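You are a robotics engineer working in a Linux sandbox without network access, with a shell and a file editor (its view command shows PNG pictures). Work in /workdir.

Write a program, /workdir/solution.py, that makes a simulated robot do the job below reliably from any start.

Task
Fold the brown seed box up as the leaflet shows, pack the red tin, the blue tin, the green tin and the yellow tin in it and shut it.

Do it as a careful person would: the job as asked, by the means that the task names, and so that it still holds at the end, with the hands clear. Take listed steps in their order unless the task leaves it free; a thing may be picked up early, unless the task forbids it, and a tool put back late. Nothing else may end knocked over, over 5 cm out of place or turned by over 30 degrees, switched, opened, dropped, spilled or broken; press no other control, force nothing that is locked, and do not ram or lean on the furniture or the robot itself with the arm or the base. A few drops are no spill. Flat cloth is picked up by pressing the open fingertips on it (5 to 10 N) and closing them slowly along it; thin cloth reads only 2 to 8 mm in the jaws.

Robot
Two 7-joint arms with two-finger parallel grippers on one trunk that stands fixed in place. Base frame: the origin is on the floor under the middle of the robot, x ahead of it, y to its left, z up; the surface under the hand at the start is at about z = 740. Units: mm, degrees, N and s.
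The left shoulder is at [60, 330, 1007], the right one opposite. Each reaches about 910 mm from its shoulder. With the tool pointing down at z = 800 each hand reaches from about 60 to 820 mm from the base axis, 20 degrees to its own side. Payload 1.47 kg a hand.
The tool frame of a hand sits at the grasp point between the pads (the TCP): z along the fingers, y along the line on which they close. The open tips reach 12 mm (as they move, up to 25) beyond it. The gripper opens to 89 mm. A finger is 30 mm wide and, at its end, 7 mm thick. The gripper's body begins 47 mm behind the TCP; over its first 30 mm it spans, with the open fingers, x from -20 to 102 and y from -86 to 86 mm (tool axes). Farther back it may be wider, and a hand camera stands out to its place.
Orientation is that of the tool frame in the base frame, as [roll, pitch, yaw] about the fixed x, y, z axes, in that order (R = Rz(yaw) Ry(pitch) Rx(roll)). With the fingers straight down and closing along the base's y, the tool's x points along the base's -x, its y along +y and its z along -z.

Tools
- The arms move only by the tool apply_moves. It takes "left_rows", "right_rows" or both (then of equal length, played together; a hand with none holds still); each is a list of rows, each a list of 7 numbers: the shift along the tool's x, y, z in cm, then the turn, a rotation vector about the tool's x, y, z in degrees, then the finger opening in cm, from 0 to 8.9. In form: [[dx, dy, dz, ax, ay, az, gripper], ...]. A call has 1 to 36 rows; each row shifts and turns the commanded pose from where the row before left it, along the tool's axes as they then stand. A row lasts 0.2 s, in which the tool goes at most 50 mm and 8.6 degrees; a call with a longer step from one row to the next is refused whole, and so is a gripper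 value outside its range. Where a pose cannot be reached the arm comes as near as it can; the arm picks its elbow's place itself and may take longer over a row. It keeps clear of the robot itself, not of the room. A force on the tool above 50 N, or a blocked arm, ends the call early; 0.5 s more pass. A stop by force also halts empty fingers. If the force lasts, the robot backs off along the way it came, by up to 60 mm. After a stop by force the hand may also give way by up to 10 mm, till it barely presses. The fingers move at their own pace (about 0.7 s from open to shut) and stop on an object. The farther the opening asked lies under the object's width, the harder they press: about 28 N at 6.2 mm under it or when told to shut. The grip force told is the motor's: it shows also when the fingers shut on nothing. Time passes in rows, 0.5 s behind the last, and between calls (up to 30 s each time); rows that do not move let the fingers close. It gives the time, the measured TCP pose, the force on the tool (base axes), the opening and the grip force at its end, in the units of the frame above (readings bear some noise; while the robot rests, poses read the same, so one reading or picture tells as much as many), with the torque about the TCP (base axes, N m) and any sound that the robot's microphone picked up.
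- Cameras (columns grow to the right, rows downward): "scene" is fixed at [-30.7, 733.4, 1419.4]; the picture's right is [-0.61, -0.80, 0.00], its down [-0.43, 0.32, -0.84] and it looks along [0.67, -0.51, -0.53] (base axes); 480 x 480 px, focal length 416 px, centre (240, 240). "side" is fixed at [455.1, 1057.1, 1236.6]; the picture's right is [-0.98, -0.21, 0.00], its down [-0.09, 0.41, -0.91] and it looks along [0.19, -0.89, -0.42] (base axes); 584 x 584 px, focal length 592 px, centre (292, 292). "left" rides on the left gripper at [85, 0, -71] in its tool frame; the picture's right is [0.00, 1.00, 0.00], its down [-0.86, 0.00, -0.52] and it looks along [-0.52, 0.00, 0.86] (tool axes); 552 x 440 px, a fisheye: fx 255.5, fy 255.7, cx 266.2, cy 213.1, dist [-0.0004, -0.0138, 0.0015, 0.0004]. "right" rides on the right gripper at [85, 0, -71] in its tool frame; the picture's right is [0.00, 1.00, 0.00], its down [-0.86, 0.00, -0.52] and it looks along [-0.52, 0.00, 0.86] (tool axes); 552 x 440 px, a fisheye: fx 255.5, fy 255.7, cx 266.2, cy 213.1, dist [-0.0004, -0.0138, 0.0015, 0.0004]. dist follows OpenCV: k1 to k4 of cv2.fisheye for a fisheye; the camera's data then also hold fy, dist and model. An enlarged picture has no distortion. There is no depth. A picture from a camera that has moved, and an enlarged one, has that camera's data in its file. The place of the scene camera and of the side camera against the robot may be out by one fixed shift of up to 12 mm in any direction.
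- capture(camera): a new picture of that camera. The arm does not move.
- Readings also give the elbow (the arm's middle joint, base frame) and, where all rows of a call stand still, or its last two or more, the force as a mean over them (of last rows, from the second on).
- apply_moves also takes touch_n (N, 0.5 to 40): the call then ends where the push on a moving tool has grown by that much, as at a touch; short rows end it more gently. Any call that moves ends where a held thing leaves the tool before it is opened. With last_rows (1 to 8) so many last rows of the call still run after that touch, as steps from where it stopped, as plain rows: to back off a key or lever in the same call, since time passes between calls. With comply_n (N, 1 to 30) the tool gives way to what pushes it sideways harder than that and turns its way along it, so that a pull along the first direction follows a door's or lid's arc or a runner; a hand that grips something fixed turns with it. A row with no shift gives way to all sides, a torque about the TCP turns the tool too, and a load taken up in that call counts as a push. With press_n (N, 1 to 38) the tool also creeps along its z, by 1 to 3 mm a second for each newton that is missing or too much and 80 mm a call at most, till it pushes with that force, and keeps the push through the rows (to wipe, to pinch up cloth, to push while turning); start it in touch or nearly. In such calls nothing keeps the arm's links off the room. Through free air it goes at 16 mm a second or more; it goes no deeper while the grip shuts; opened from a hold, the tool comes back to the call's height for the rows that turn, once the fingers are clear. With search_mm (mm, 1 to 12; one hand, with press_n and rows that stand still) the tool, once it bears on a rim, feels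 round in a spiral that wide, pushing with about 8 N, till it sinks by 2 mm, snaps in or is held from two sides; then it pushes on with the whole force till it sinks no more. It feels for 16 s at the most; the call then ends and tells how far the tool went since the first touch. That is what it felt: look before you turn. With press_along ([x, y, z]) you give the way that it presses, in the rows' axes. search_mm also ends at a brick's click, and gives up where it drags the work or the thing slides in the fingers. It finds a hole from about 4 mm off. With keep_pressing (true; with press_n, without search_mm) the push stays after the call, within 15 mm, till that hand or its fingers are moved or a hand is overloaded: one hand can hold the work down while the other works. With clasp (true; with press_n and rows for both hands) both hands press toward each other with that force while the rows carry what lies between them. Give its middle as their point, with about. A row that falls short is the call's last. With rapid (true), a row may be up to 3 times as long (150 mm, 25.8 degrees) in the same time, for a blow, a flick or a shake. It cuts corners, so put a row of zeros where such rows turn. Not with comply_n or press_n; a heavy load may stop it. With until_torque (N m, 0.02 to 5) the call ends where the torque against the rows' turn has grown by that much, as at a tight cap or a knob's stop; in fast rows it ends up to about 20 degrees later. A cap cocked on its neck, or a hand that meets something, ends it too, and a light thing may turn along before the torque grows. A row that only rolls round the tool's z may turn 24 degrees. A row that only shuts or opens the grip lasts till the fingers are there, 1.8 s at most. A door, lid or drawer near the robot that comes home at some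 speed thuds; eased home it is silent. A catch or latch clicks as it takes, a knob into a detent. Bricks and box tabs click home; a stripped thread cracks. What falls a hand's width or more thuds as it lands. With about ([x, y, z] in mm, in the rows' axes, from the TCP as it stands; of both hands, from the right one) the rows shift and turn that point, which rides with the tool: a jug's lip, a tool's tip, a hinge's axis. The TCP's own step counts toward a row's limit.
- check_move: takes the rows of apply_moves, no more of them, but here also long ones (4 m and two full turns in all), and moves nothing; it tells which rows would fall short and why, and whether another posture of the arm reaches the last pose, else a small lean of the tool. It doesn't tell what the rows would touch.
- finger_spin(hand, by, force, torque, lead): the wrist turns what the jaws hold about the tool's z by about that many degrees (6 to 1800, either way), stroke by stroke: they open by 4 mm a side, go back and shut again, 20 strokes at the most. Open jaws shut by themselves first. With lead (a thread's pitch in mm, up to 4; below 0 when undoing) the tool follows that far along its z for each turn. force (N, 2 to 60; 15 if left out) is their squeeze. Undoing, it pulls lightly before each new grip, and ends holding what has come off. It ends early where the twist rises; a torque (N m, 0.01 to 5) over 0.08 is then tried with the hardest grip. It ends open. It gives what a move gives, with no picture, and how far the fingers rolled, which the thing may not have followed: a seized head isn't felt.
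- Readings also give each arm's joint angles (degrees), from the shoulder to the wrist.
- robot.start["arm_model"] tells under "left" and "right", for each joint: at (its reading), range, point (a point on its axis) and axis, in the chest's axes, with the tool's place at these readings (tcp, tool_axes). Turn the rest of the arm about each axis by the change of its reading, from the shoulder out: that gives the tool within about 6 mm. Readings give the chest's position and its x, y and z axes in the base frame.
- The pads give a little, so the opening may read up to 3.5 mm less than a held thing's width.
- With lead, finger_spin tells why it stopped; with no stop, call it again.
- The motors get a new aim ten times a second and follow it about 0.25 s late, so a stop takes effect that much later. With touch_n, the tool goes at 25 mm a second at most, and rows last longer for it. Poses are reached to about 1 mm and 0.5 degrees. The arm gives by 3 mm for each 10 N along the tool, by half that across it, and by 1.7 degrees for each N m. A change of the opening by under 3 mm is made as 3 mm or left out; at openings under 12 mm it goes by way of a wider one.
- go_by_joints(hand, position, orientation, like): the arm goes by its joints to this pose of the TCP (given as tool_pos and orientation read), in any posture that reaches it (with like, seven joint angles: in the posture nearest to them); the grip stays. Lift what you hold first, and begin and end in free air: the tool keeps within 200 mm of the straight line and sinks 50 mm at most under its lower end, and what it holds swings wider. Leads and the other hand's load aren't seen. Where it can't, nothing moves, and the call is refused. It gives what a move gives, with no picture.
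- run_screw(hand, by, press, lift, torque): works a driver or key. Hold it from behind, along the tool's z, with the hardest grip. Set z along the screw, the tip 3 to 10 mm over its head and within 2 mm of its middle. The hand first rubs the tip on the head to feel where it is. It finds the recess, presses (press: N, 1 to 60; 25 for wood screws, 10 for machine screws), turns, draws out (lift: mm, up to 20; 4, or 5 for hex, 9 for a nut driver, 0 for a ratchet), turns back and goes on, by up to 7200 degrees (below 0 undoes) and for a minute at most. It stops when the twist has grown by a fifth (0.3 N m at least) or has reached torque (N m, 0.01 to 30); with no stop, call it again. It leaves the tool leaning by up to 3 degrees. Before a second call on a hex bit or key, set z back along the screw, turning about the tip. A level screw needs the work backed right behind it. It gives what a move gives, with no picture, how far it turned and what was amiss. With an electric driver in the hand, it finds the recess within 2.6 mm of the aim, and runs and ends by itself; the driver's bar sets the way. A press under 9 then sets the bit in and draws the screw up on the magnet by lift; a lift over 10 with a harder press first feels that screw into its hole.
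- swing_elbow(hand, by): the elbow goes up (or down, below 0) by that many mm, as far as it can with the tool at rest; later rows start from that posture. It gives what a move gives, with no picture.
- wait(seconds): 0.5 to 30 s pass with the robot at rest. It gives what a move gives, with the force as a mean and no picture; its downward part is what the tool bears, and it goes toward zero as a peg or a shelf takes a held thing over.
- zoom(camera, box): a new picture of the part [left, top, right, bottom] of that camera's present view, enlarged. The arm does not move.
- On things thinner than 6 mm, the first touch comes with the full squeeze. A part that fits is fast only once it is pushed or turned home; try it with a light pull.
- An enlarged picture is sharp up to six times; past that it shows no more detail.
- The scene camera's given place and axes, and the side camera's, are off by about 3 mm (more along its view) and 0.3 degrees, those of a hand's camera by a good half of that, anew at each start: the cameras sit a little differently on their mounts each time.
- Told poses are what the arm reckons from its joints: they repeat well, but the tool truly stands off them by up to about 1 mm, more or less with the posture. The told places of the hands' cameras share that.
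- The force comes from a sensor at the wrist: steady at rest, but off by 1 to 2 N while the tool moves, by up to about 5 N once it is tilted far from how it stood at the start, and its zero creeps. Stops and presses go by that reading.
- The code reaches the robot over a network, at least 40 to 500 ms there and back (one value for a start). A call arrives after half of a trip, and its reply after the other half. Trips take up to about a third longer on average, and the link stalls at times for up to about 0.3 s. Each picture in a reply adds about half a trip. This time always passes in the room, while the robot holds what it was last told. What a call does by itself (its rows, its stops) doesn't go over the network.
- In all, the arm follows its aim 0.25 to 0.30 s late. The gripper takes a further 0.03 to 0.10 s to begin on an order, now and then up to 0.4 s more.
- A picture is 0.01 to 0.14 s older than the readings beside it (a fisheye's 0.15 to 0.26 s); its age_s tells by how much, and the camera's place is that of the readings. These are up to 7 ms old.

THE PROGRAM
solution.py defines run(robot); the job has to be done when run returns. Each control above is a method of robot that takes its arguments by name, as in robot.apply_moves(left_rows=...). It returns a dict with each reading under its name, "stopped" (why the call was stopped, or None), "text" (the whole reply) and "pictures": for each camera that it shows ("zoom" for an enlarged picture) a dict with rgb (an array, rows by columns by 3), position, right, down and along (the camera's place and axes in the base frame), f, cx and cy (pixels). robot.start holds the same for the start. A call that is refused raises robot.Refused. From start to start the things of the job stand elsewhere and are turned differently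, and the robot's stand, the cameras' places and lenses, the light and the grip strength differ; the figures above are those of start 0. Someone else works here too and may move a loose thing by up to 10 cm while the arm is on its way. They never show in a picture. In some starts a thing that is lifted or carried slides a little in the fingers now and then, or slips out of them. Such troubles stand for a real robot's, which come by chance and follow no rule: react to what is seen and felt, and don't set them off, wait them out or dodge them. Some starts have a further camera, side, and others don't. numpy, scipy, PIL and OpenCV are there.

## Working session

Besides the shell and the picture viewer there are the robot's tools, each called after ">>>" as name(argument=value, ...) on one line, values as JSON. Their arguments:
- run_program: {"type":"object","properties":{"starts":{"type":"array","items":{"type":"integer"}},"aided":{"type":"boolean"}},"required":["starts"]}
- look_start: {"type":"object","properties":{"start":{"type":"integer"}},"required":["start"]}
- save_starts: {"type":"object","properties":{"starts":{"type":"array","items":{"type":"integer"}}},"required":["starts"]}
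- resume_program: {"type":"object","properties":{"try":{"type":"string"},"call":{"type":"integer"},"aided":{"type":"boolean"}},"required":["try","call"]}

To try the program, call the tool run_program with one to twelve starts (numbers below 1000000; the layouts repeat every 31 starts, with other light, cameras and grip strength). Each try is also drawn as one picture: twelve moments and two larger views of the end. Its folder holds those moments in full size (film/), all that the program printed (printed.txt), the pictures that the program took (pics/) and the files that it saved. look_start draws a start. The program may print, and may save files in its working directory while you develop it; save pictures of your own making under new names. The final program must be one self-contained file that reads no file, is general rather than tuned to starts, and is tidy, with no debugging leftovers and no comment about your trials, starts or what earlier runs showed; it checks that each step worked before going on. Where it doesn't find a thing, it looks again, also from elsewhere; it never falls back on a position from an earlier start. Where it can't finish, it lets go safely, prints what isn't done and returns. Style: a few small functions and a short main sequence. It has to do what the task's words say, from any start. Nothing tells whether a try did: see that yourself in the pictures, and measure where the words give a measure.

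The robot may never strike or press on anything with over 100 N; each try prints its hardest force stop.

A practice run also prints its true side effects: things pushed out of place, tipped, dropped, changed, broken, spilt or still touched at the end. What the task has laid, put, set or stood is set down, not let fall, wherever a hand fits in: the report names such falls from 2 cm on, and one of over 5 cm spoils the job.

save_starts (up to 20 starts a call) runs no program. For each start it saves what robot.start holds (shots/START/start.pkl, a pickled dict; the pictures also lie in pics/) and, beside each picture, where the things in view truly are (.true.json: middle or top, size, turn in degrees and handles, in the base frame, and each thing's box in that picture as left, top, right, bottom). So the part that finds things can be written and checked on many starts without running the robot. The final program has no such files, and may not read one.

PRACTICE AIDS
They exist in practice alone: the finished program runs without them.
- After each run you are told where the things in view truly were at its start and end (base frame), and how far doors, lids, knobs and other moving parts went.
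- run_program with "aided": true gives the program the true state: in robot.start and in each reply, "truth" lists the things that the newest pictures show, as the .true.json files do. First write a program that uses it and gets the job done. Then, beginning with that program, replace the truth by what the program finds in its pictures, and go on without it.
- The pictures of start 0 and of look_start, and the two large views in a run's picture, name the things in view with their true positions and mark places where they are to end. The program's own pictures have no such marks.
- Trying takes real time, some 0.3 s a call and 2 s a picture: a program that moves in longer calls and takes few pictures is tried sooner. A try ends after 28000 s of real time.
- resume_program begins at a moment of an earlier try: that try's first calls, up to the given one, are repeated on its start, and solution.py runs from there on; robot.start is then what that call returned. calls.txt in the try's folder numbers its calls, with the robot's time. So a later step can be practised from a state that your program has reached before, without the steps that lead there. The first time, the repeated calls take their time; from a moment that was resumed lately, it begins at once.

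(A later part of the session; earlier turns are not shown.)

```bash
cd /workdir && cat dev/build.sh && wc -l src/*.py && cat src/1_base.py
```

```text
#!/bin/bash
# build.sh            final file;  build.sh TRUTH(0/1) [call resume_file]  dev file
cd /workdir; cat src/1_base.py src/2_see.py src/3_job.py > solution.py
if [ -n "$1" ]; then echo -e "\nTRUTH=$1; BASE_CALL=${2:-0}" >> solution.py; cat dev/shim.py $3 >> solution.py; fi
python3 -m py_compile solution.py
  217 src/1_base.py
  399 src/2_see.py
  803 src/3_job.py
 1419 total
"""Folds the seed box up from its flat blank, packs the four tins in it and shuts it.

Card can't be picked off a bare table, so each panel is brought over the table's front edge and
lifted from below while the other hand holds the box down. Card springs back, so every crease is
folded well past the angle at which it is to rest. Units are mm, degrees and N.
"""
import re
from contextlib import contextmanager, suppress

import cv2
import numpy as np
from scipy import ndimage
from scipy.optimize import least_squares
from scipy.spatial.transform import Rotation

TABLE = 740.0
HANDS = ('left', 'right')
OTHER = {'left': 'right', 'right': 'left'}
OUTWARD = {'left': 1, 'right': -1}
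WRIST_MIDDLE = {'left': -30, 'right': 40}
POSTURE = {'left': [0, 0, 0, 130, 0, 55, 95], 'right': [20, 15, 15, 125, 0, 50, 120]}
X, Y, Z = np.eye(3)


class Trouble(Exception):
    """A step that could not be brought about."""


# ---------------------------------------------------------------- geometry

def unit(v):
    v = np.asarray(v, float)
    return v / np.maximum(np.linalg.norm(v, axis=-1, keepdims=True), 1e-9)


def sin(degrees):
    return np.sin(np.radians(degrees))


def cos(degrees):
    return np.cos(np.radians(degrees))


def frame(position=(0, 0, 0), axes=np.eye(3)):
    T = np.eye(4)
    T[:3, :3], T[:3, 3] = axes, position
    return T


def turn(axis, degrees, about=(0, 0, 0)):
    R = cv2.Rodrigues(unit(axis) * np.radians(degrees))[0]
    return frame(about - R @ about, R)


def moved(T, points):
    return np.asarray(points, float) @ T[:3, :3].T + T[:3, 3]


def raised(T, height):
    return frame(Z * height) @ T


def wrap(degrees):
    return (degrees + 180) % 360 - 180


def step_between(A, B):
    """The shift and the rotation vector that lead from pose A to pose B, in A's axes."""
    D = np.linalg.inv(A) @ B
    return D[:3, 3], Rotation.from_matrix(D[:3, :3]).as_rotvec(degrees=True)


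def pointing(along, camera):
    """Tool axes with the fingers along one direction and the hand's camera toward another."""
    z, y = unit(along), unit(np.cross(along, camera))
    return np.column_stack([np.cross(y, z), y, z])


def tilted(to_x, to_y, camera):
    """Tool axes of a hand that leans from the upright toward x and toward y."""
    return pointing([-sin(to_x) / cos(to_x), -sin(to_y) / cos(to_y), -1], camera)


def leaning(toward, degrees):
    """Tool axes of a hand that leans toward the side on which its camera is."""
    return pointing(-unit(toward) * sin(degrees) - Z * cos(degrees), toward)


def tip_at(point, axes, across=0, pad=0, opening=0):
    """The tool pose that puts a fingertip on a point.

    across is the place along the tip's 30 mm width; pad (1 or -1) picks one of the open fingers."""
    length = np.interp(opening, [0, 20, 30, 45, 60, 75, 89], [24.2, 25.1, 24.9, 23.3, 21, 17, 12.1])
    return frame(point - axes @ [across, pad * opening / 2, length], axes)


def swing_and_twist(hand, T):
    """A tool's lean from straight down, and its turn from the middle of the wrist's range."""
    swing = unit(np.cross(-Z, T[:3, 2])) * np.degrees(np.arccos(np.clip(-T[2, 2], -1, 1)))
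    x = Rotation.from_rotvec(-swing, degrees=True).apply(T[:3, 0])
    return np.append(swing, wrap(np.degrees(np.arctan2(x[1], x[0])) - WRIST_MIDDLE[hand]))


def wrist_path(hand, A, B):
    """Poses from A to B that turn the hand the way round that its wrist allows."""
    ends = [np.append(T[:3, 3], swing_and_twist(hand, T)) for T in (A, B)]
    return [frame(v[:3]) @ turn(v[3:6], np.linalg.norm(v[3:6])) @ turn(Z, v[6] + WRIST_MIDDLE[hand]) @ turn(X, 180)
            for v in np.linspace(*ends, 4)[1:]]


# ---------------------------------------------------------------- arms

class Arms:
    """Moves the hands through poses given in the base frame."""

    def __init__(self, robot):
        self.robot, self.now = robot, robot.start
        self.aim = {hand: self.pose(hand) for hand in HANDS}
        self.jaw = {hand: min(self.width(hand), 89) for hand in HANDS}
        self.clicks = 0

    def pose(self, hand):
        axes = Rotation.from_euler('xyz', self.now[hand + '_orientation'], degrees=True).as_matrix()
        return frame(self.now[hand + '_tool_pos'], axes)

    def force(self, hand):
        return np.array(self.now[hand + '_wrist_force'])

    def width(self, hand):
        return self.now[hand + '_width']

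    def wait(self, seconds):
        self.now = self.robot.wait(seconds=seconds)

    def stages(self, paths, step):
        """The (pose, opening) of each hand after each of the rows that lead through the waypoints."""
        starts = {hand: (self.aim[hand], self.jaw[hand]) for hand in HANDS}
        for goals in zip(*paths.values()):
            ends = {**starts, **{hand: goal if isinstance(goal, tuple) else (goal, starts[hand][1])
                                 for hand, goal in zip(paths, goals)}}
            legs = {hand: step_between(starts[hand][0], ends[hand][0]) for hand in HANDS}
            count = 1 + int(max(max(np.linalg.norm(s) / step, np.linalg.norm(r) / 8.4) for s, r in legs.values()))
            for share in np.arange(1, count + 1) / count:
                yield {hand: (starts[hand][0] @ frame(share * s) @ turn(r, share * np.linalg.norm(r)), ends[hand][1])
                       for hand, (s, r) in legs.items()}
            starts = ends

    def row_to(self, hand, T, opening):
        shift, rotation = step_between(self.aim[hand], T)
        self.aim[hand], self.jaw[hand] = T, opening
        return [*(shift / 10).tolist(), *rotation.tolist(), float(opening) / 10]

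    def move(self, paths, step=12, carrying=False, **options):
        """Runs hands through lists of waypoints, each a pose or (pose, opening), by step mm a row.

        A hand without a path keeps its aim, and so its push. Card that is only being folded or
        guided may leave the fingers; a thing that is being carried may not."""
        stages = list(self.stages(paths, step))
        for first in range(0, len(stages), 36):
            part = stages[first:first + 36]
            rows = {hand + '_rows': [self.row_to(hand, *stage[hand]) for stage in part] for hand in HANDS}
            self.now = self.robot.apply_moves(**rows, **options)
            self.clicks += self.now['text'].partition('heard:')[2].count('click')
            why = self.now['stopped']
            if why:
                rest = stages[first - 1 + int((re.findall(r'in row (\d+)', why) or [len(part)])[0]):]
                for hand in HANDS:
                    self.aim[hand], self.jaw[hand] = self.pose(hand), rest[0][hand][1]
                if 'left the tool' in why and not carrying:
                    self.move({hand: [stage[hand] for stage in rest] for hand in HANDS}, step, **options)
                elif 'as was asked' not in why:
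                    raise Trouble(why)
                return

    def travel(self, goals):
        """Takes hands to waypoints through free air, and sees that they arrive."""
        for _ in range(3):
            paths = {}
            for hand, goal in goals.items():
                T, opening = goal if isinstance(goal, tuple) else (goal, 0)
                paths[hand] = [(P, opening) for P in wrist_path(hand, self.aim[hand], T)]
            self.move(paths, step=45)
            misses = {hand: max(map(np.linalg.norm, step_between(self.aim[hand], self.pose(hand)))) for hand in goals}
            self.aim.update({hand: self.pose(hand) for hand in goals if misses[hand] > 2})
            if max(misses.values()) <= 2:
                return
        if max(misses.values()) > 25:
            raise Trouble('a hand cannot get to where it is needed')

    def descend(self, hand, T, opening=0, height=70):
        """Travels to a height over a pose and feels its way down to it."""
        self.travel({hand: (raised(T, height), opening)})
        self.move({hand: [T]}, step=5, touch_n=8)
        if self.now['stopped']:
            raise Trouble('something is in the way of the hand')

    def shift(self, hand, by, step=12, **options):
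        self.move({hand: [frame(by) @ self.aim[hand]] * 2}, step, **options)

    def grip(self, hand, opening):
        self.move({hand: [(self.aim[hand], opening)] * 4})
        return self.width(hand)

    def press(self, hand, force, unloaded):
        """Makes a hand that is in touch push straight down with this force."""
        for wanted in (0.7 * force, force, force):
            excess = self.force(hand) - unloaded - Z * wanted
            self.shift(hand, np.clip(excess * [0.2, 0.2, 0.33], -6, 6), step=3)
        if (self.force(hand) - unloaded)[2] < force / 2:
            raise Trouble('the hand finds nothing to press on')

    def rearrange(self, hand, T):
        """Goes to a pose by the joints, into a posture far from the joints' limits."""
        angles = Rotation.from_matrix(T[:3, :3]).as_euler('xyz', degrees=True)
        self.now = self.robot.go_by_joints(hand=hand, position=T[:3, 3].tolist(), orientation=angles.tolist(),
                                           like=POSTURE[hand])
        self.aim = {each: self.pose(each) for each in HANDS}
```

```bash
cd /workdir && cat src/2_see.py
```

```text
# ---------------------------------------------------------------- the box

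def whole(right_half):
    return right_half + [(-x, y) for x, y in reversed(right_half)]


# Box axes: from the middle of the base, x to the right and y toward the lid. Each panel has its
# parent and its flat outline, anticlockwise from one end of its crease to the other.
PANELS = {
    'base': (None, whole([(81.5, -76.5), (81.5, 76.5)])),
    'front wall': ('base', whole([(-81.5, -76.5), (-81.5, -119.5)])),
    'wall top': ('front wall', whole([(-77, -119.5), (-77, -126.5)])),
    'inner wall': ('wall top', whole([(-77, -126.5), (-74.7, -165.7), (-62, -165.7), (-60, -168.7),
                                      (-28, -168.7), (-26, -165.7)])),
    'back wall': ('base', whole([(80.3, 76.5), (80.3, 119.6)])),
    'lid': ('back wall', whole([(76.3, 119.6), (76.3, 262.6)])),
    'lid flap': ('lid', whole([(71, 262.6), (60, 297.3)])),
}
FLANKS = {
    'side': ('base', [(81.5, -73.2), (122.2, -73.2), (122.2, 73.2), (81.5, 73.2)]),
    'front ear': ('side', [(83.3, -73.2), (83.3, -127.5), (110.7, -127.5), (120.5, -108), (120.5, -73.2)]),
    'back ear': ('side', [(121, 73.2), (121, 103), (111, 122), (83.3, 122), (83.3, 73.2)]),
    'lid wing': ('lid', [(77, 125.5), (89, 131), (103, 151), (110.3, 166), (110.3, 243), (77, 256)]),
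}


def flank(sign, part):
    return ('right ' if sign > 0 else 'left ') + part if part in FLANKS else part


PANELS.update({flank(sign, part): (flank(sign, parent), [(sign * x, y) for x, y in outline[::sign]])
               for part, (parent, outline) in FLANKS.items() for sign in (1, -1)})
FRONT = ['front wall', 'wall top', 'inner wall']
LOCKED = dict(zip(FRONT, (90, 82, 97)))
HALF_CARD = 1.5
BALANCE = np.array([0, 60, 0])


def placed(pose):
    """The frame of a box that lies on the table at (x, y, yaw)."""
    return frame([pose[0], pose[1], TABLE]) @ turn(Z, pose[2])


def corners(panel):
    return np.array([(x, y, HALF_CARD) for x, y in PANELS[panel][1]])


def panel_frames(pose, angles):
    """The frame of each panel; the angle of the base is how far the tray is tipped onto its back wall."""
    frames = {'base': placed(pose) @ turn(-X, angles['base'], corners('back wall')[0])}
    for panel, (parent, _) in list(PANELS.items())[1:]:
        first, last = corners(panel)[[0, -1]]
        frames[panel] = frames[parent] @ turn(first - last, angles[panel], first)
    return np.array(list(frames.values()))


def borders(spacing=5):
    """Points along the flat panels' borders, with the outward normal and the panel's number for each."""
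    samples = [(point, unit(np.cross(b - a, Z)), number) for number, panel in enumerate(PANELS)
               for a, b in zip(corners(panel), np.roll(corners(panel), -1, axis=0))
               for point in np.linspace(a, b, 2 + int(np.linalg.norm(b - a) / spacing))[1:-1]]
    return [np.array(column) for column in zip(*samples)]


def blank_map():
    """The number of the panel at each square millimetre of the flat blank, or -1."""
    numbers = np.full((640, 640), -1, np.int16)
    for number, panel in enumerate(PANELS):
        cv2.fillPoly(numbers, [np.round(corners(panel)[:, 1::-1] + 320).astype(np.int32)], number)
    return numbers


BORDER, BORDER_NORMAL, BORDER_PANEL = borders()
BLANK = blank_map()


def border_points(frames, out=0, up=0):
    """The border points of the folded box, moved outward in their panel's plane and up from it."""
    T = frames[BORDER_PANEL]
    return np.einsum('nij,nj->ni', T[:, :3, :3], BORDER + out * BORDER_NORMAL + up * Z) + T[:, :3, 3]


def panel_in_sight(frames, eye, points):
    """The number of the first panel on the ray from the eye through each point, or -1."""
    depths = []
    for number, T in enumerate(np.linalg.inv(frames)):
        origin, rays = moved(T, eye), (points - eye) @ T[:3, :3].T
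        depth = (HALF_CARD - origin[2]) / (rays[:, 2] + 1e-9)
        x, y, _ = np.clip(origin + depth[:, None] * rays + 320.5, 0, 639).astype(int).T
        depths.append(np.where((BLANK[x, y] == number) & (depth > 0), depth, np.inf))
    return np.where(np.isfinite(np.min(depths, axis=0)), np.argmin(depths, axis=0), -1)


class Box:
    """Where the box was last seen, and how far each crease is folded."""

    def __init__(self):
        self.pose, self.angles = None, dict.fromkeys(PANELS, 0.0)

    def point(self, point):
        return moved(placed(self.pose), point)

    def tip(self, point, axes, across=0, pad=0, opening=0):
        """The waypoint for a fingertip on a point, all given in the box's axes."""
        return placed(self.pose) @ tip_at(point, axes, across, pad, opening), opening

    def side_of(self, hand):
        return int(np.sign(OUTWARD[hand] * sin(self.pose[2])))


# ---------------------------------------------------------------- seeing

CELL = 4.0
GROUND = np.stack(np.meshgrid(np.arange(200, 1000, CELL), np.arange(-500, 760, CELL), TABLE, indexing='ij'), -1)[:, :, 0]


def project(picture, points):
    """Columns and rows at which points appear in a picture."""
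    x, y, z = ((points - picture['position']) @ picture[axis] for axis in ('right', 'down', 'along'))
    if picture.get('model') == 'fisheye':
        r = np.hypot(x, y) + 1e-9
        angle = np.arctan2(r, z)
        scale = angle * np.polyval([*picture['dist'][::-1], 1], angle ** 2) / r
    else:
        scale = 1 / np.maximum(z, 1)
    return np.stack([picture['cx'] + picture['f'] * x * scale,
                     picture['cy'] + picture.get('fy', picture['f']) * y * scale], -1) - 0.5


def sample(image, pixels):
    """An image's values at a grid of pixel places; NaN outside of it."""
    pixels = pixels.astype(np.float32)
    return cv2.remap(image, pixels[..., 0], pixels[..., 1], cv2.INTER_LINEAR, borderValue=(np.nan,) * 3)


def shades(rgb):
    """Brightness, warmth and greenness on a log scale, so that light and colour cast are mere offsets."""
    red, green, blue = np.moveaxis(np.log(cv2.GaussianBlur(rgb.astype(np.float32), (0, 0), 0.7) + 6), -1, 0)
    return np.stack([green, red - blue, 2 * green - red - blue], -1)


class Eyes:
    """Takes pictures, with their colours told against the table top's."""

    def __init__(self, robot):
        self.robot, self.table, self.mounts = robot, {}, {}
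        for camera, picture in robot.start['pictures'].items():
            seen = sample(shades(picture['rgb']), project(picture, GROUND[60:180, 25:300])).reshape(-1, 3)
            seen = seen[seen[:, 0] > np.nanmedian(seen[:, 0]) - 0.5]
            counts, bins = np.histogram(seen[:, 1], np.arange(-0.6, 1, 0.02))
            warmth = bins[np.argmax(ndimage.gaussian_filter1d(counts * 1.0, 2))]
            self.table[camera] = np.median(seen[abs(seen[:, 1] - warmth) < 0.1], axis=0)

    def view(self, camera, picture=None):
        picture = picture or self.robot.capture(camera=camera)['pictures'][camera]
        view = {**picture, 'camera': camera, 'shades': shades(picture['rgb']) - self.table[camera]}
        return remounted(view, self.mounts.get(camera, np.zeros(6)))


def is_table(seen):
    return (abs(seen[..., 0] + 0.15) < 0.6) & (abs(seen[..., 1]) < 0.17) & (abs(seen[..., 2]) < 0.09)


def bare_table(views):
    """The cells of GROUND in which some view shows the table top."""
    return np.any([is_table(cv2.blur(sample(view['shades'], project(view, GROUND)), (3, 1))) for view in views], axis=0)


def table_edge(views):
    """The x of the table's front edge."""
    share = np.max([bare_table([view])[:, 60:260].mean(axis=1) for view in views], axis=0)
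    rise = np.convolve(share, [1] * 5 + [-1] * 5, 'same')
    return GROUND[np.argmax(rise[:100]), 0, 0] - CELL / 2


def free_room(views, box, edge):
    """For each cell of GROUND, the distance to the nearest thing on the table other than the box."""
    under_box = panel_in_sight(panel_frames(box.pose, box.angles), box.point(1e5 * Z), GROUND.reshape(-1, 3)) >= 0
    free = ndimage.binary_dilation(under_box.reshape(GROUND.shape[:2]), iterations=2)
    free |= bare_table(views) | (GROUND[..., 0] < edge + 10)
    return CELL * ndimage.distance_transform_edt(~ndimage.binary_opening(~free, iterations=3))


def before_table(view, points, edge):
    """Whether points appear in front of the table top rather than the floor."""
    eye = view['position']
    return eye[0] + (points[..., 0] - eye[0]) * (eye[2] - TABLE) / np.maximum(eye[2] - points[..., 2], 1) > edge + 4


class Contour:
    """The edges of the box that a view should show, and what it does show across each of them."""

    OFFSETS = np.arange(-16, 16.1, 0.5)

    def __init__(self, view, frames, edge, offsets=OFFSETS):
        eye, normals = view['position'], frames[:, :3, 2]
        inner, outer = border_points(frames, -2), border_points(frames, 2)
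        facing = np.sign(((eye - inner) * normals[BORDER_PANEL]).sum(axis=1))
        self.face = (-HALF_CARD * facing * np.sign(((eye - inner) * (outer - inner)).sum(axis=1)))[:, None]
        beyond = panel_in_sight(frames, eye, outer)
        bend = (normals[beyond] * normals[BORDER_PANEL]).sum(axis=1)
        self.shown = (panel_in_sight(frames, eye, inner) == BORDER_PANEL) & ((beyond < 0) | (abs(bend) < 0.9))
        self.outermost = (beyond < 0)[self.shown]
        self.on_table = self.outermost & before_table(view, outer, edge)[self.shown]
        along = project(view, inner + np.cross(normals[BORDER_PANEL], outer - inner)) - project(view, inner)
        self.across = (facing[:, None] * unit(along)[:, ::-1] * [-1, 1])[self.shown]
        lines = self.pixels(view, frames)[:, None] + offsets[:, None] * self.across[:, None]
        inside, outside = (sample(view['shades'], lines + k * self.across[:, None]) for k in (-1.5, 1.5))
        step, card = inside - outside, np.clip(inside[..., 1] / 0.2, 0, 1)
        against_table = np.tanh(step[..., 1] / 0.35) * (outside[..., 0] > -1.2)
        against_other = (0.7 * np.tanh((abs(step[..., 0]) + 1.5 * np.maximum(0, step[..., 1])) / 0.35)
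                         * (self.outermost[:, None] | (outside[..., 1] > 0.15)))
        self.match = np.nan_to_num(card * np.maximum(0, np.where(self.on_table[:, None], against_table, against_other)))

    def pixels(self, view, frames):
        return project(view, border_points(frames, up=self.face)[self.shown])

    def misses(self, reach):
        """How many pixels outward each edge is really seen, within about this reach, and how surely."""
        near = self.match * np.exp(-(self.OFFSETS / reach) ** 2 / 2)
        weights = self.match ** 4 * (abs(self.OFFSETS - self.OFFSETS[near.argmax(axis=1), None]) <= 3)
        return weights @ self.OFFSETS / (weights.sum(axis=1) + 1e-9), near.max(axis=1)


def remounted(view, error):
    """A view whose camera is shifted and turned a little on its mount."""
    axes = np.column_stack([view['right'], view['down'], view['along']])
    right, down, along = (axes @ cv2.Rodrigues(np.radians(error[3:]))[0]).T
    return {**view, 'position': view['position'] + axes @ error[:3], 'right': right, 'down': down, 'along': along}


def fit(model, spreads, edge, reaches=(12, 8, 5, 3, 2, 1.5, 1.5)):
    """The changes, each of about its spread, for which model(changes) = (frames, views) matches the pictures."""
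    changes = np.zeros(len(spreads))
    for reach in reaches:
        frames, views = model(changes)
        nudged = [model(changes + 0.01 * nudge) for nudge in np.eye(len(changes))]
        slopes, misses = [np.diag(1 / np.array(spreads))], [-changes / spreads]
        for i, view in enumerate(views):
            contour = Contour(view, frames, edge)
            miss, sure = contour.misses(reach)
            shifts = np.array([contour.pixels(v[i], f) for f, v in nudged]) - contour.pixels(view, frames)
            slopes.append((100 * (shifts * contour.across).sum(axis=-1) * sure).T)
            misses.append(miss * sure)
        changes += np.linalg.lstsq(np.vstack(slopes), np.concatenate(misses), rcond=None)[0]
    return changes


def fit_box(views, pose, angles, edge):
    """The pose and the angles near the given ones that match the views."""
    loose = [panel for panel in angles if angles[panel]]

    def state(changes):
        return pose + changes[:3], {**angles, **{p: angles[p] + c for p, c in zip(loose, changes[3:])}}

    return state(fit(lambda changes: (panel_frames(*state(changes)), views), [30, 30, 15] + [1] * len(loose), edge))


def agreement(views, pose, angles, edge):
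    """The share of the box's outline that has card just inside it and table just outside it."""
    frames, right, wrong = panel_frames(pose, angles), 0, 0
    for view in views:
        contour = Contour(view, frames, edge, np.zeros(1))
        open_beyond = panel_in_sight(frames, view['position'], border_points(frames, 9))[contour.shown] < 0
        pairs = contour.pixels(view, frames)[:, None] + [[-4], [4]] * contour.across[:, None]
        inside, outside = sample(view['shades'], pairs)[contour.on_table & open_beyond].swapaxes(0, 1)
        right += ((inside[:, 1] > 0.2) & is_table(outside)).sum()
        wrong += (is_table(inside) | ((inside[:, 1] > 0.25) & (outside[:, 1] > 0.25))).sum()
    return right / (right + wrong + 3)


def lid_at(back_wall, lid):
    """The angles of the lid's panels; the wings stand square once they are between the sides."""
    wings = 90 if back_wall + lid > 135 else 61
    return {'back wall': back_wall, 'lid': lid, 'left lid wing': wings, 'right lid wing': wings}


def folds(panel, angles):
    """The angles at which a panel may rest, with those of the panels that spring back along with it."""
    if panel == 'front wall':
        sprung = {'wall top': min(angles['wall top'], 43), 'inner wall': min(angles['inner wall'], 60)}
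        return [LOCKED] + [{panel: angle, **sprung} for angle in range(-26, 60, 2)]
    if panel == 'lid':
        return ([lid_at(90, lid) for lid in range(46, 96, 2)]
                + [lid_at(back_wall, lid) for back_wall in range(24, 64, 3) for lid in range(0, 50, 3)])
    return [{panel: angle} for angle in range(-50 if 'ear' in panel else 0, 111, 2)]


def scan_crease(views, pose, angles, edge, panel):
    """The fold of a panel at which its edges best match the views; the present one unless another is clearly better."""
    def match(fold):
        frames = panel_frames(pose, {**angles, **fold})
        contours = [Contour(view, frames, edge, np.array([-1, 0, 1])) for view in views]
        # The tray's rim looks like the edges of a shut lid, so for the lid only the box's outline counts.
        seen = sum((c.match.max(axis=1) - 0.35)[c.outermost | (panel != 'lid')].sum() for c in contours)
        return seen + 4 * all(abs(fold[each] - angles[each]) < 8 for each in fold)

    return max(folds(panel, angles), key=match)


def search_box(views, angles, edge):
    """The likeliest poses of the box anywhere on the table, one for each quarter turn."""
    points = border_points(panel_frames((0, 0, 0), angles), -4)[::7] - TABLE * Z
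    levels = np.round(points[:, 2], -1)

    def card_at(height):
        seen = [(sample(view['shades'], project(view, GROUND + height * Z)), view) for view in views]
        return sum(before_table(view, GROUND + height * Z, edge) * ((s[..., 1] > 0.2) - np.float32(2) * is_table(s))
                   for s, view in seen)

    def best_at(yaw):
        cells = np.round(moved(turn(Z, yaw), points)[:, :2] / CELL).astype(int)
        score = sum(np.roll(maps[level], -cell, (0, 1)) for cell, level in zip(cells, levels))
        return score.max(), *GROUND[np.unravel_index(np.argmax(score), score.shape)][:2], yaw

    maps = {level: card_at(level) for level in set(levels)}
    return [np.array(max(best_at(yaw) for yaw in range(first, first + 90, 4))[1:]) for first in range(-180, 180, 90)]


def mount_errors(views, pose, edge):
    """How each hand's camera sits on its mount, from views of the flat blank with the hands turned two ways."""
    flat = dict.fromkeys(PANELS, 0.0)

    def errors(changes):
        return dict(zip(HANDS, changes[3:].reshape(2, 6)))

    def model(changes):
        return panel_frames(pose + changes[:3], flat), [remounted(v, errors(changes)[v['camera']]) for v in views]

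    return errors(fit(model, [30, 30, 15] + 2 * ([2] * 3 + [0.2] * 3), edge))


def ring(inner, outer):
    r = np.hypot(*np.mgrid[-outer:outer + 1, -outer:outer + 1])
    inside = (r >= inner) & (r <= outer)
    return inside / inside.sum()


# The hue of each tin's paint, as warmth and greenness.
PAINTS = {'red': (1, -0.85), 'blue': (-1, -0.45), 'green': (0.2, 1), 'yellow': (1, 0.62)}
AROUND = np.array([(cos(a), sin(a), 0) for a in range(0, 360, 15)])


def at_tin_height(view, middle, reach):
    """A millimetre grid round a place, level with the tins' tops, and what a view shows there."""
    span = np.arange(-reach, reach + 1.0)
    grid = np.stack(np.meshgrid(middle[0] + span, middle[1] + span, TABLE + 30, indexing='ij'), -1)[:, :, 0]
    return grid, np.nan_to_num(sample(view['shades'], project(view, grid)))


def find_tins(view, middle, reach):
    """The middles of the upright tins' white labels within reach of a place, by the tins' colours."""
    grid, seen = at_tin_height(view, middle, reach)
    palest = np.exp(seen[..., 0] - np.maximum(0, (seen[..., 2] + abs(seen[..., 1])) / 2))
    label, rim = (cv2.filter2D(palest, -1, ring(*radii)) for radii in ((12, 19), (20, 25)))
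    contrast = (label - rim) / (label + 0.3)
    peaks = (contrast == ndimage.maximum_filter(contrast, 35)) & (contrast > 0.3)
    tints = cv2.filter2D(seen, -1, ring(20, 23) - np.pad(ring(0, 16), 7))[peaks][:, 1:]
    likeness = contrast[peaks] * np.minimum(np.linalg.norm(tints, axis=1), 0.4)
    return {max(PAINTS, key=lambda colour: unit(PAINTS[colour]) @ tints[i]): grid[peaks][i]
            for i in np.argsort(likeness) if likeness[i] > 0.065}


def paint_patch(view, colour, middle, reach):
    """The grid points behind which a view shows a patch of this paint as large as a tin, or None."""
    grid, seen = at_tin_height(view, middle, reach)
    depth = seen[..., 1:] @ unit(PAINTS[colour])
    painted = (depth > np.maximum(0.28, cos(22) * np.linalg.norm(seen[..., 1:], axis=-1))) & (seen[..., 0] + 2 * depth > -0.1)
    numbers = ndimage.label(ndimage.binary_dilation(painted, iterations=2))[0] * painted
    return max((grid[part][numbers[part] == number] for number, part in enumerate(ndimage.find_objects(numbers), 1)
                if 35 < max(numbers[part].shape) < 80), key=len, default=None)


def fit_tin(sights):
    """The middle of a tin in any attitude and its axis toward the label, from pairs of eye and paint patch."""
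    rims = np.vstack([24 * AROUND + height * Z for height in (-12.5, 12.5)])

    def pose(values):
        return frame(values[:3]) @ turn(Z, values[3]) @ turn(Y, values[4])

    def on_grid(eye, points):
        return eye + (points - eye) * (eye[2] - TABLE - 30) / (eye[2] - points[..., 2:])

    def misses(values):
        points = moved(pose(values), rims)
        return np.ravel([(on_grid(eye, points) @ AROUND.T).max(axis=0) - (patch @ AROUND.T).max(axis=0)
                         for eye, patch in sights])

    def unpainted(axis):
        return sum(max(0, unit(eye - middle) @ axis - 0.1)
                   * (np.linalg.norm(patch - on_grid(eye, middle + 12.5 * axis), axis=1).min() - 1.5)
                   for eye, patch in sights)

    fits = [least_squares(misses, [*sights[0][1].mean(axis=0), azimuth, tilt], loss='soft_l1')
            for azimuth in range(0, 360, 60) for tilt in (20, 70)]
    axis, middle = pose(min(fits, key=lambda found: found.cost).x)[:3, 2:].T
    return middle, max((axis, -axis), key=unpainted)
```

```bash
cd /workdir && sed -n 1,400p src/3_job.py
```

```text
# ---------------------------------------------------------------- looking and holding

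class Job:
    """The arms, the cameras and what has been seen so far."""

    def __init__(self, robot):
        self.arms, self.eyes, self.box = Arms(robot), Eyes(robot), Box()
        self.edge = self.room = None
        self.middle = np.array([520, 170, TABLE])
        self.in_work, self.taken_from = [], {}

    def find_box(self, views, creases=()):
        """Places the box, and measures these creases, by some views; tells whether it was found."""
        box = self.box

        def judged(pose, angles, scanned=()):
            pose, angles = fit_box(views, pose, angles, self.edge)
            for panel in scanned:
                angles.update(scan_crease(views, pose, angles, self.edge, panel))
                pose, angles = fit_box(views, pose, angles, self.edge)
            return agreement(views, pose, angles, self.edge), pose, angles

        found = [] if box.pose is None else [judged(box.pose, box.angles, creases)]
        if not found or found[0][0] < 0.85:
            found += [judged(pose, box.angles) for pose in search_box(views, box.angles, self.edge)]
        share, pose, angles = max(found, key=lambda candidate: candidate[0])
        if share > 0.7:
            box.pose = pose
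            box.angles.update({each: angles[each] for panel in creases for each in folds(panel, angles)[0]})
        return share > 0.7

    def look(self, hands=HANDS, creases=()):
        """Looks for the box with these hands' cameras; if need be from higher up, and with the scene camera."""
        self.arms.wait(0.5)
        for cameras in (hands, hands, (*hands, 'scene')):
            views = [self.eyes.view(camera) for camera in cameras]
            if self.find_box(views, creases):
                return views
            self.arms.travel({hand: frame([0, 20 * OUTWARD[hand], 45]) @ self.arms.aim[hand] for hand in hands})
        raise Trouble('the box is nowhere to be seen')

    def aside(self, hand, spread=170):
        """A pose out of the other hand's way, from which the camera overlooks the table."""
        out = OUTWARD[hand] * Y
        return tip_at(self.middle + spread * out + 180 * Z, leaning(out, 10))

    def unwind(self, *hands):
        """Takes hands aside and their arms back into the usual posture."""
        self.arms.travel({hand: self.aside(hand) for hand in hands})
        for hand in hands:
            self.arms.rearrange(hand, self.aside(hand))

    def watch(self, *hands, y=0, creases=()):
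        """Lifts hands to their own sides of the box and looks at it from there."""
        centre = self.box.point([0, y, 115])
        self.arms.travel({hand: tip_at(centre + 120 * OUTWARD[hand] * Y, leaning(OUTWARD[hand] * Y, 22))
                          for hand in hands})
        return self.look(hands, creases)

    def overlook(self, creases=()):
        self.arms.travel({hand: self.aside(hand) for hand in HANDS})
        return self.look(HANDS, creases)

    def clearance(self, points):
        cells = np.moveaxis((points - GROUND[0, 0])[..., :2] / CELL, -1, 0)
        return ndimage.map_coordinates(self.room, cells, order=1, mode='nearest')


def survey(job):
    """Finds the table's edge, the blank and the free room on the table."""
    arms = job.arms
    first = [job.eyes.view(camera) for camera in (*HANDS, 'scene')]
    job.edge = table_edge(first[:2])
    for hand in HANDS:
        arms.rearrange(hand, job.aside(hand))
    views = job.overlook()
    job.edge = table_edge(views)
    job.room = free_room(first + views, job.box, job.edge)


def calibrate(job):
    """Learns how the hands' cameras sit on their mounts, by seeing the blank with the hands turned two ways."""
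    job.arms.travel({hand: tip_at(job.box.point([0, 90, 140]) + 110 * OUTWARD[hand] * Y, tilted(0, 15 * OUTWARD[hand], X))
                     for hand in HANDS})
    views, before = job.look(), job.box.pose
    views += job.watch(*HANDS, y=40)
    if not is_at(job.box, before, 12):
        raise Trouble('the blank has been moved')
    job.eyes.mounts = mount_errors(views, job.box.pose, job.edge)
    job.look()


@contextmanager
def holding(job, hand, way, axes, force=20, across=15):
    """A closed hand comes in along a way of points, pins the card at the last, and afterwards leaves again."""
    path = [job.box.tip(point, axes, across) for point in way]
    job.arms.travel({hand: path[0]})
    unloaded = job.arms.force(hand)
    job.arms.move({hand: path[1:-1] + [raised(path[-1][0], z) for z in (9, 5, 2, -1, -4)]})
    job.arms.press(hand, force, unloaded)
    yield
    job.arms.move({hand: [raised(path[-1][0], 9)] + path[-2::-1]})


@contextmanager
def holding_base(job, hand, toward=(1, 0), y=0):
    """One hand pins the base, and the other one looks whether the box is still where it was seen."""
    sign, before = job.box.side_of(hand), job.box.pose
    with holding(job, hand, [(20 * sign, y, 75), (20 * sign, y, 3)], leaning([sign * toward[0], toward[1], 0], 22)):
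        job.watch(OTHER[hand])
        if not is_at(job.box, before, 12, 6):
            raise Trouble('the box has been moved')
        yield


def crease(job, hand, panel, rest, fold, y=0):
    """Folds a panel, each time a little further, until it is seen to rest near enough to an angle."""
    job.in_work = [panel]
    for further in (0, 5, 10, None):
        if job.box.angles[panel] >= rest - 13:
            return
        if further is None:
            raise Trouble(f'the {panel} does not stay folded')
        fold(further)
        job.box.angles[panel] = rest
        job.watch(hand, y=y, creases=[panel])


def outer_face(hinge, outward, angle, radius, off=0, inward=Z):
    """A point on (or off) the outside of a panel that is folded from outward toward inward by an angle."""
    along, normal = cos(angle) * outward + sin(angle) * inward, sin(angle) * outward - cos(angle) * inward
    return hinge + radius * along + (HALF_CARD + off) * normal


# ---------------------------------------------------------------- moving the box

def station(job, x, yaw, part):
    """The pose at this x and yaw, nearest to the middle of the work, at which a panel has room beside it."""
    for y in job.middle[1] + np.arange(0, 70, 5):
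        if job.clearance(moved(placed((x, y, yaw)), part)).min() > 12:
            break
    return np.array([x, y, yaw])


def plan_route(job, goal):
    """Frames that lead the box to a goal, clear of other things and with its weight over the table."""
    pose = job.box.pose
    start, end = (moved(placed(p), BALANCE) for p in (pose, goal))
    turned = (goal[2] - pose[2] + 150) % 360 - 150
    rim = (border_points(panel_frames((0, 0, 0), job.box.angles))[::5] - BALANCE) @ [1, 1j, 0]

    def route(via):
        return np.vstack([np.linspace([*start[:2], 0], via, 11)[:-1], np.linspace(via, [*end[:2], turned], 11)])

    def cost(via):
        x, y, yaw = route(via).T
        swept = (x + 1j * y)[:, None] + np.exp(1j * np.radians(pose[2] + yaw))[:, None] * rim
        room = job.clearance(np.stack([swept.real, swept.imag, 0 * swept.real], -1))
        return abs(np.diff(swept, axis=0)).max(axis=1).sum() + 0.3 * (np.maximum(0, 30 - room.min(axis=1)) ** 2).sum()

    vias = [(x, y, share * turned) for x in job.edge + np.arange(55, 200, 20)
            for y in job.middle[1] + np.arange(-60, 150, 20) for share in np.linspace(0, 1, 6)]
    best = min(vias + [(*(start + end)[:2] / 2, turned / 2)], key=cost)
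    return [placed((x, y, pose[2] + yaw)) @ frame(-BALANCE) for x, y, yaw in route(best)]


def drag_spots(job, frames):
    """Two spots on the blank, far apart, that stay over the table and in the hands' reach along the frames."""
    flat = max(job.box.angles.values()) < 10
    spots = np.array([(x, y, 3) for x in range(-90, 91, 15) for y in range(-125, 251, 15)
                      if (abs(x) <= 75 and 170 < y < 225) or (flat and (abs(x) <= 45 or abs(y) < 90))])
    tracks = np.array([moved(T, spots) for T in frames])
    usable = {hand: ((tracks[..., 0] > job.edge + 30)
                     & (np.hypot(tracks[..., 0] - 60, tracks[..., 1] - 245 * OUTWARD[hand]) < 665)).all(axis=0)
              for hand in HANDS}
    apart = (tracks[:, :, None, 1] - tracks[:, None, :, 1]).min(axis=0)
    off_balance = np.linalg.norm((spots[:, None] + spots[None]) / 2 - BALANCE, axis=-1)
    merit = np.where(usable['left'][:, None] & usable['right'] & (apart > 110), np.minimum(apart, 220) - off_balance / 2, -np.inf)
    pair = np.unravel_index(np.argmax(merit), merit.shape)
    return dict(zip(HANDS, spots[list(pair)])) if np.isfinite(merit.max()) else None


def is_at(box, goal, within=6, degrees=3):
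    return np.hypot(*(box.pose - goal)[:2]) < within and abs(wrap(box.pose[2] - goal[2])) < degrees


def length_of(track):
    return np.linalg.norm(np.diff(track, axis=0), axis=1).sum()


def drag_tracks(job, goal):
    """The ways of two spots on the blank along as much of its route as one stroke can cover."""
    frames = plan_route(job, goal)
    for end in range(len(frames), 1, -1):
        spots = drag_spots(job, frames[:end]) or {}
        tracks = {hand: np.array([moved(T, spot) for T in frames[:end]]) for hand, spot in spots.items()}
        if tracks and max(map(length_of, tracks.values())) < 190:
            return tracks
    raise Trouble('the blank lies out of reach')


def drag(arms, tracks):
    """Presses two fingertips on the card and draws them along. The card lags, so they overshoot at both ends."""
    paths = {}
    for hand, track in tracks.items():
        stretched = track + (track - track.mean(axis=0)) * (0.2 + 8 / max(length_of(track), 14))
        paths[hand] = [tip_at(point, leaning(OUTWARD[hand] * Y, 20), 15) for point in stretched]
    arms.travel({hand: raised(paths[hand][0], 60) for hand in HANDS})
    unloaded = {hand: arms.force(hand)[2] for hand in HANDS}
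    arms.move({hand: [raised(paths[hand][0], z) for z in (9, 5, 2, -1, -3, -5, -5)] for hand in HANDS})
    depth = {hand: 5 + np.clip((10 + unloaded[hand] - arms.force(hand)[2]) / 2, -3, 3) for hand in HANDS}
    arms.move({hand: [raised(T, -depth[hand]) for T in paths[hand]] for hand in HANDS})
    arms.move({hand: [raised(paths[hand][-1], 60)] for hand in HANDS})


def drag_to_edge(job):
    """Slides the blank until its front end overhangs the table, unless it lies there."""
    goal = station(job, job.edge + 35, -90, [(148, y, 0) for y in range(-30, 130, 10)])
    for stroke in range(16):
        if is_at(job.box, goal, 5 if stroke else 13, 3 if stroke else 5):
            return
        drag(job.arms, drag_tracks(job, goal))
        job.overlook()
    raise Trouble('the blank does not slide to the edge of the table')


def carry(job, goal):
    """The left hand takes the tray by a side wall and moves it, just clear of the table, to a pose."""
    arms, box = job.arms, job.box
    hold = tip_at((81.5, 30, 10), tilted(0, 0, -Y))
    for _ in range(5):
        if is_at(box, goal, 10, 4):
            return
        frames = plan_route(job, goal)
        arms.travel({'right': job.aside('right', 330), 'left': (raised(frames[0] @ hold, 60), 30)})
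        arms.move({'left': [frames[0] @ hold]}, step=15)
        if 1 < arms.grip('left', 0) < 6:
            arms.move({'left': [raised(T @ hold, 8) for T in frames] + [frames[-1] @ hold]}, step=15, carrying=True)
            box.pose = goal
        arms.grip('left', 30)
        arms.shift('left', 70 * Z)
        job.watch(*HANDS, y=40)
    raise Trouble('the tray does not get to its place')


# ---------------------------------------------------------------- folding

def fold_flank(job, hand, part, y_lift, y_push, top, seconds):
    """Lifts a side or a lid wing where it overhangs the table, then pushes it over from behind."""
    box, sign = job.box, job.box.side_of(hand)
    hinge, rim = corners(flank(1, part))[0, 0], corners(flank(1, part))[:, 0].max()

    def finger(angle, y, off=0, beside=0):
        axes = leaning(sign * X, np.interp(angle, [110, 160], [25, 5]))
        radius, past = (rim - hinge, 10) if angle < 65 else (rim - hinge - 8.5, 0)
        point = outer_face([sign * (hinge + beside), y, HALF_CARD], sign * X, angle, radius, off)
        return box.tip(point + past * axes[:, 2], axes, -15)[0]

    now, lifted = box.angles[flank(sign, part)], top / 2
    if now < 30:
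        path = [finger(now, y_lift, beside=14)] + [finger(a, y_lift) for a in np.arange(now, lifted, 7)]
        path += [finger(lifted - 27, y, 3) for y in (y_lift, y_push)]
        now = lifted - 17
    else:
        path = [finger(now, y_push, beside=14)]
    job.arms.descend(hand, path[0])
    job.arms.move({hand: path + [finger(a, y_push) for a in [*np.arange(now, top - 20, 8), *np.linspace(top - 20, top, 9)]]})
    job.arms.wait(seconds)
    clear = finger(66, y_push, 12)
    job.arms.move({hand: [finger(a, y_push) for a in np.arange(top - 20, 70, -15)] + [clear, raised(clear, 50)]})


def raise_side(job, hand):
    sign = job.box.side_of(hand)

    def fold(further):
        overhanging = job.edge - job.box.point([122 * sign, 0, 0])[0] - 23
        fold_flank(job, hand, 'side', min(overhanging, -58), -10, 170 + further, 15)
        # The ears meet the table on the way, which bends them back.
        job.box.angles.update({flank(sign, ear): -42 for ear in ('front ear', 'back ear')})

    crease(job, hand, flank(sign, 'side'), 95, fold)


def fold_ear(job, hand, end, top):
    """Sweeps the front (end -1) or back (end 1) ear of a raised side round into the box."""
    box, sign = job.box, job.box.side_of(hand)

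    def finger(angle, off=0):
        hinge = [sign * (80 + np.interp(angle, [30, 80], [16, -18])),
                 end * (74.7 + np.interp(angle, [-20, 20], [-8, 8])) - 1.5, 18]
        point = outer_face(hinge, end * Y, angle, 34.5 - 1.5 * end, off, -sign * X)
        return box.tip(point, tilted(15 * sign, 15 * (end < 0), sign * X))[0]

    now = min(60, box.angles[flank(sign, 'back ear' if end > 0 else 'front ear')] - 10)
    job.arms.travel({hand: raised(finger(now, 14), 50)})
    job.arms.move({hand: [finger(now, 14)] + [finger(a) for a in [*np.arange(now, top, 10), top]]}, step=15)
    job.arms.wait(4)
    job.arms.move({hand: [finger(top - 20), finger(top - 40), raised(finger(top - 40), 50)]}, step=15)


def square_side(job, hand):
    """Nudges a side upright again, since folding its ears levers it open."""
    sign = job.box.side_of(hand)
    path = [job.box.tip((sign * x, 0, z), leaning(sign * X, 25), -15) for x, z in ((108, 70), (108, 32), (80.5, 32))]
    job.arms.travel({hand: path[0]})
    job.arms.move({hand: path[1:] + path[-1:] * 4 + path[1::-1]})


def turn_ears_in(job, hand):
    sign = job.box.side_of(hand)
    crease(job, hand, flank(sign, 'back ear'), 90, lambda further: fold_ear(job, hand, 1, 172 + further))
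    square_side(job, hand)
    crease(job, hand, flank(sign, 'front ear'), 83, lambda further: fold_ear(job, hand, -1, 155 + further))
    square_side(job, hand)


def lift_from_beside(job, hand, under, reach_in, top, let_go, away=0):
    """Slips a slanting finger under an overhanging panel from the side, and folds the panel up to an angle.

    under(angle, off) is the fingertip's place at x = 0; away turns the hand off the table's edge."""
    sign = job.box.side_of(hand)

    def finger(angle, x=reach_in, off=0):
        return job.box.tip(under(angle, off) + sign * x * X, leaning([sign, away, 0], 45), -15)[0]

    leaving = finger(let_go, reach_in + 55, 8)
    job.arms.descend(hand, finger(0, reach_in + 45, 3), height=90)
    job.arms.move({hand: [finger(0, off=3)] + [finger(a) for a in np.linspace(0, top, 16)]})
    job.arms.wait(2)
    job.arms.move({hand: [finger(a) for a in np.linspace(top, let_go, 7)]
                   + [finger(let_go, off=8), leaving, raised(leaving, max(0, TABLE + 95 - leaving[2, 3]))]})


def raise_front_wall(job, hand):
    def under(angle, off):
        return outer_face([0, -86.5, -18.5], -Y, angle, np.interp(angle, [0, 60], [22, 42]), off)

    crease(job, hand, 'front wall', 46, lambda _: lift_from_beside(job, hand, under, 62, 90, 40))


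def at_front_wall(box, y, z, opening=0, lean=25):
    """The waypoint with the inner finger's pad at this place, counted from the front wall's crease."""
    return box.tip((40, y - 76.5, z), tilted(0, -lean, X), pad=-1, opening=opening)


def inner_wall_spot(front, top, inner):
    """Where the pad lies on the inner wall, next to a tab, at these angles."""
    hinge = outer_face(outer_face(HALF_CARD * Z, -Y, front, 43, -HALF_CARD), -Y, front + top, 7, -HALF_CARD)
    slope = front + top + inner
    return outer_face(hinge, -Y, slope, np.interp(slope, [100, 180], [32, 37]), 7 * max(0, sin(slope + 25)))[1:]


def rolling(box, stages, opening):
    """The path of a fingertip that takes front wall, wall top and inner wall through these triples of angles."""
    return [at_front_wall(box, *inner_wall_spot(*angles), opening)
            for a, b in zip(stages, stages[1:]) for angles in np.linspace(a, b, 5)]


def crease_wall_top(job, hand):
    """Pushes the front wall upright and its top over. The fingers stay shut, as one alone would give way."""
    arms, box = job.arms, job.box
    arms.travel({hand: at_front_wall(box, -85, 110, lean=0)})
    arms.travel({hand: at_front_wall(box, -88, 42, lean=0)})
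    arms.move({hand: [at_front_wall(box, -89 * cos(a) - 9, 89 * sin(a) - 7.5, lean=np.interp(a, [35, 80], [0, 20]))
                      for a in range(30, 86, 5)]})
    arms.move({hand: rolling(box, [(90, 5, 0), (90, 45, 5), (90, 85, 10)], 0)}, step=4)
    back = rolling(box, [(90, 85, 10), (62, 70, 10), (35, 45, 5)], 0)
    arms.move({hand: back + [raised(back[-1][0], 30)]}, step=10)
    box.angles.update({'wall top': 34, 'inner wall': 10})


def pinch_front_wall(arms, hand):
    """Closes the fingers astride the wall, easing it up while the tabs scrape on the base; then strokes it down."""
    for _ in range(10):
        if arms.grip(hand, 3) < 11.5:
            loose = arms.aim[hand] @ frame(2.5 * Y)
            arms.move({hand: [(loose, 13)] * 4 + [raised(loose, -4)] * 2}, step=2)
            arms.grip(hand, 35)
            arms.shift(hand, 45 * Z)
            return
        arms.shift(hand, 2 * Z)
    raise Trouble('the inner wall does not go down')


def roll_inner_wall(job, hand):
    """One finger rolls the inner wall over and down, while the other comes to back the front wall."""
    arms, box = job.arms, job.box

    def astride(inner):
        (y, z), lean = inner_wall_spot(90, min(92, 130 - 0.55 * inner), inner), np.interp(inner, [30, 56], [25, 0])
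        return at_front_wall(box, y, z, (y + HALF_CARD) / cos(lean), lean)

    top, inner = box.angles['wall top'], box.angles['inner wall']
    path = rolling(box, [(28, top, inner), (88, 62, inner), (90, 92, max(inner, 30))], 48)
    arms.travel({hand: (raised(path[0][0], 35), 48)})
    arms.move({hand: path}, step=5)
    box.angles.update({panel: 90 for panel in PANELS if box.angles[panel]}, **LOCKED)
```

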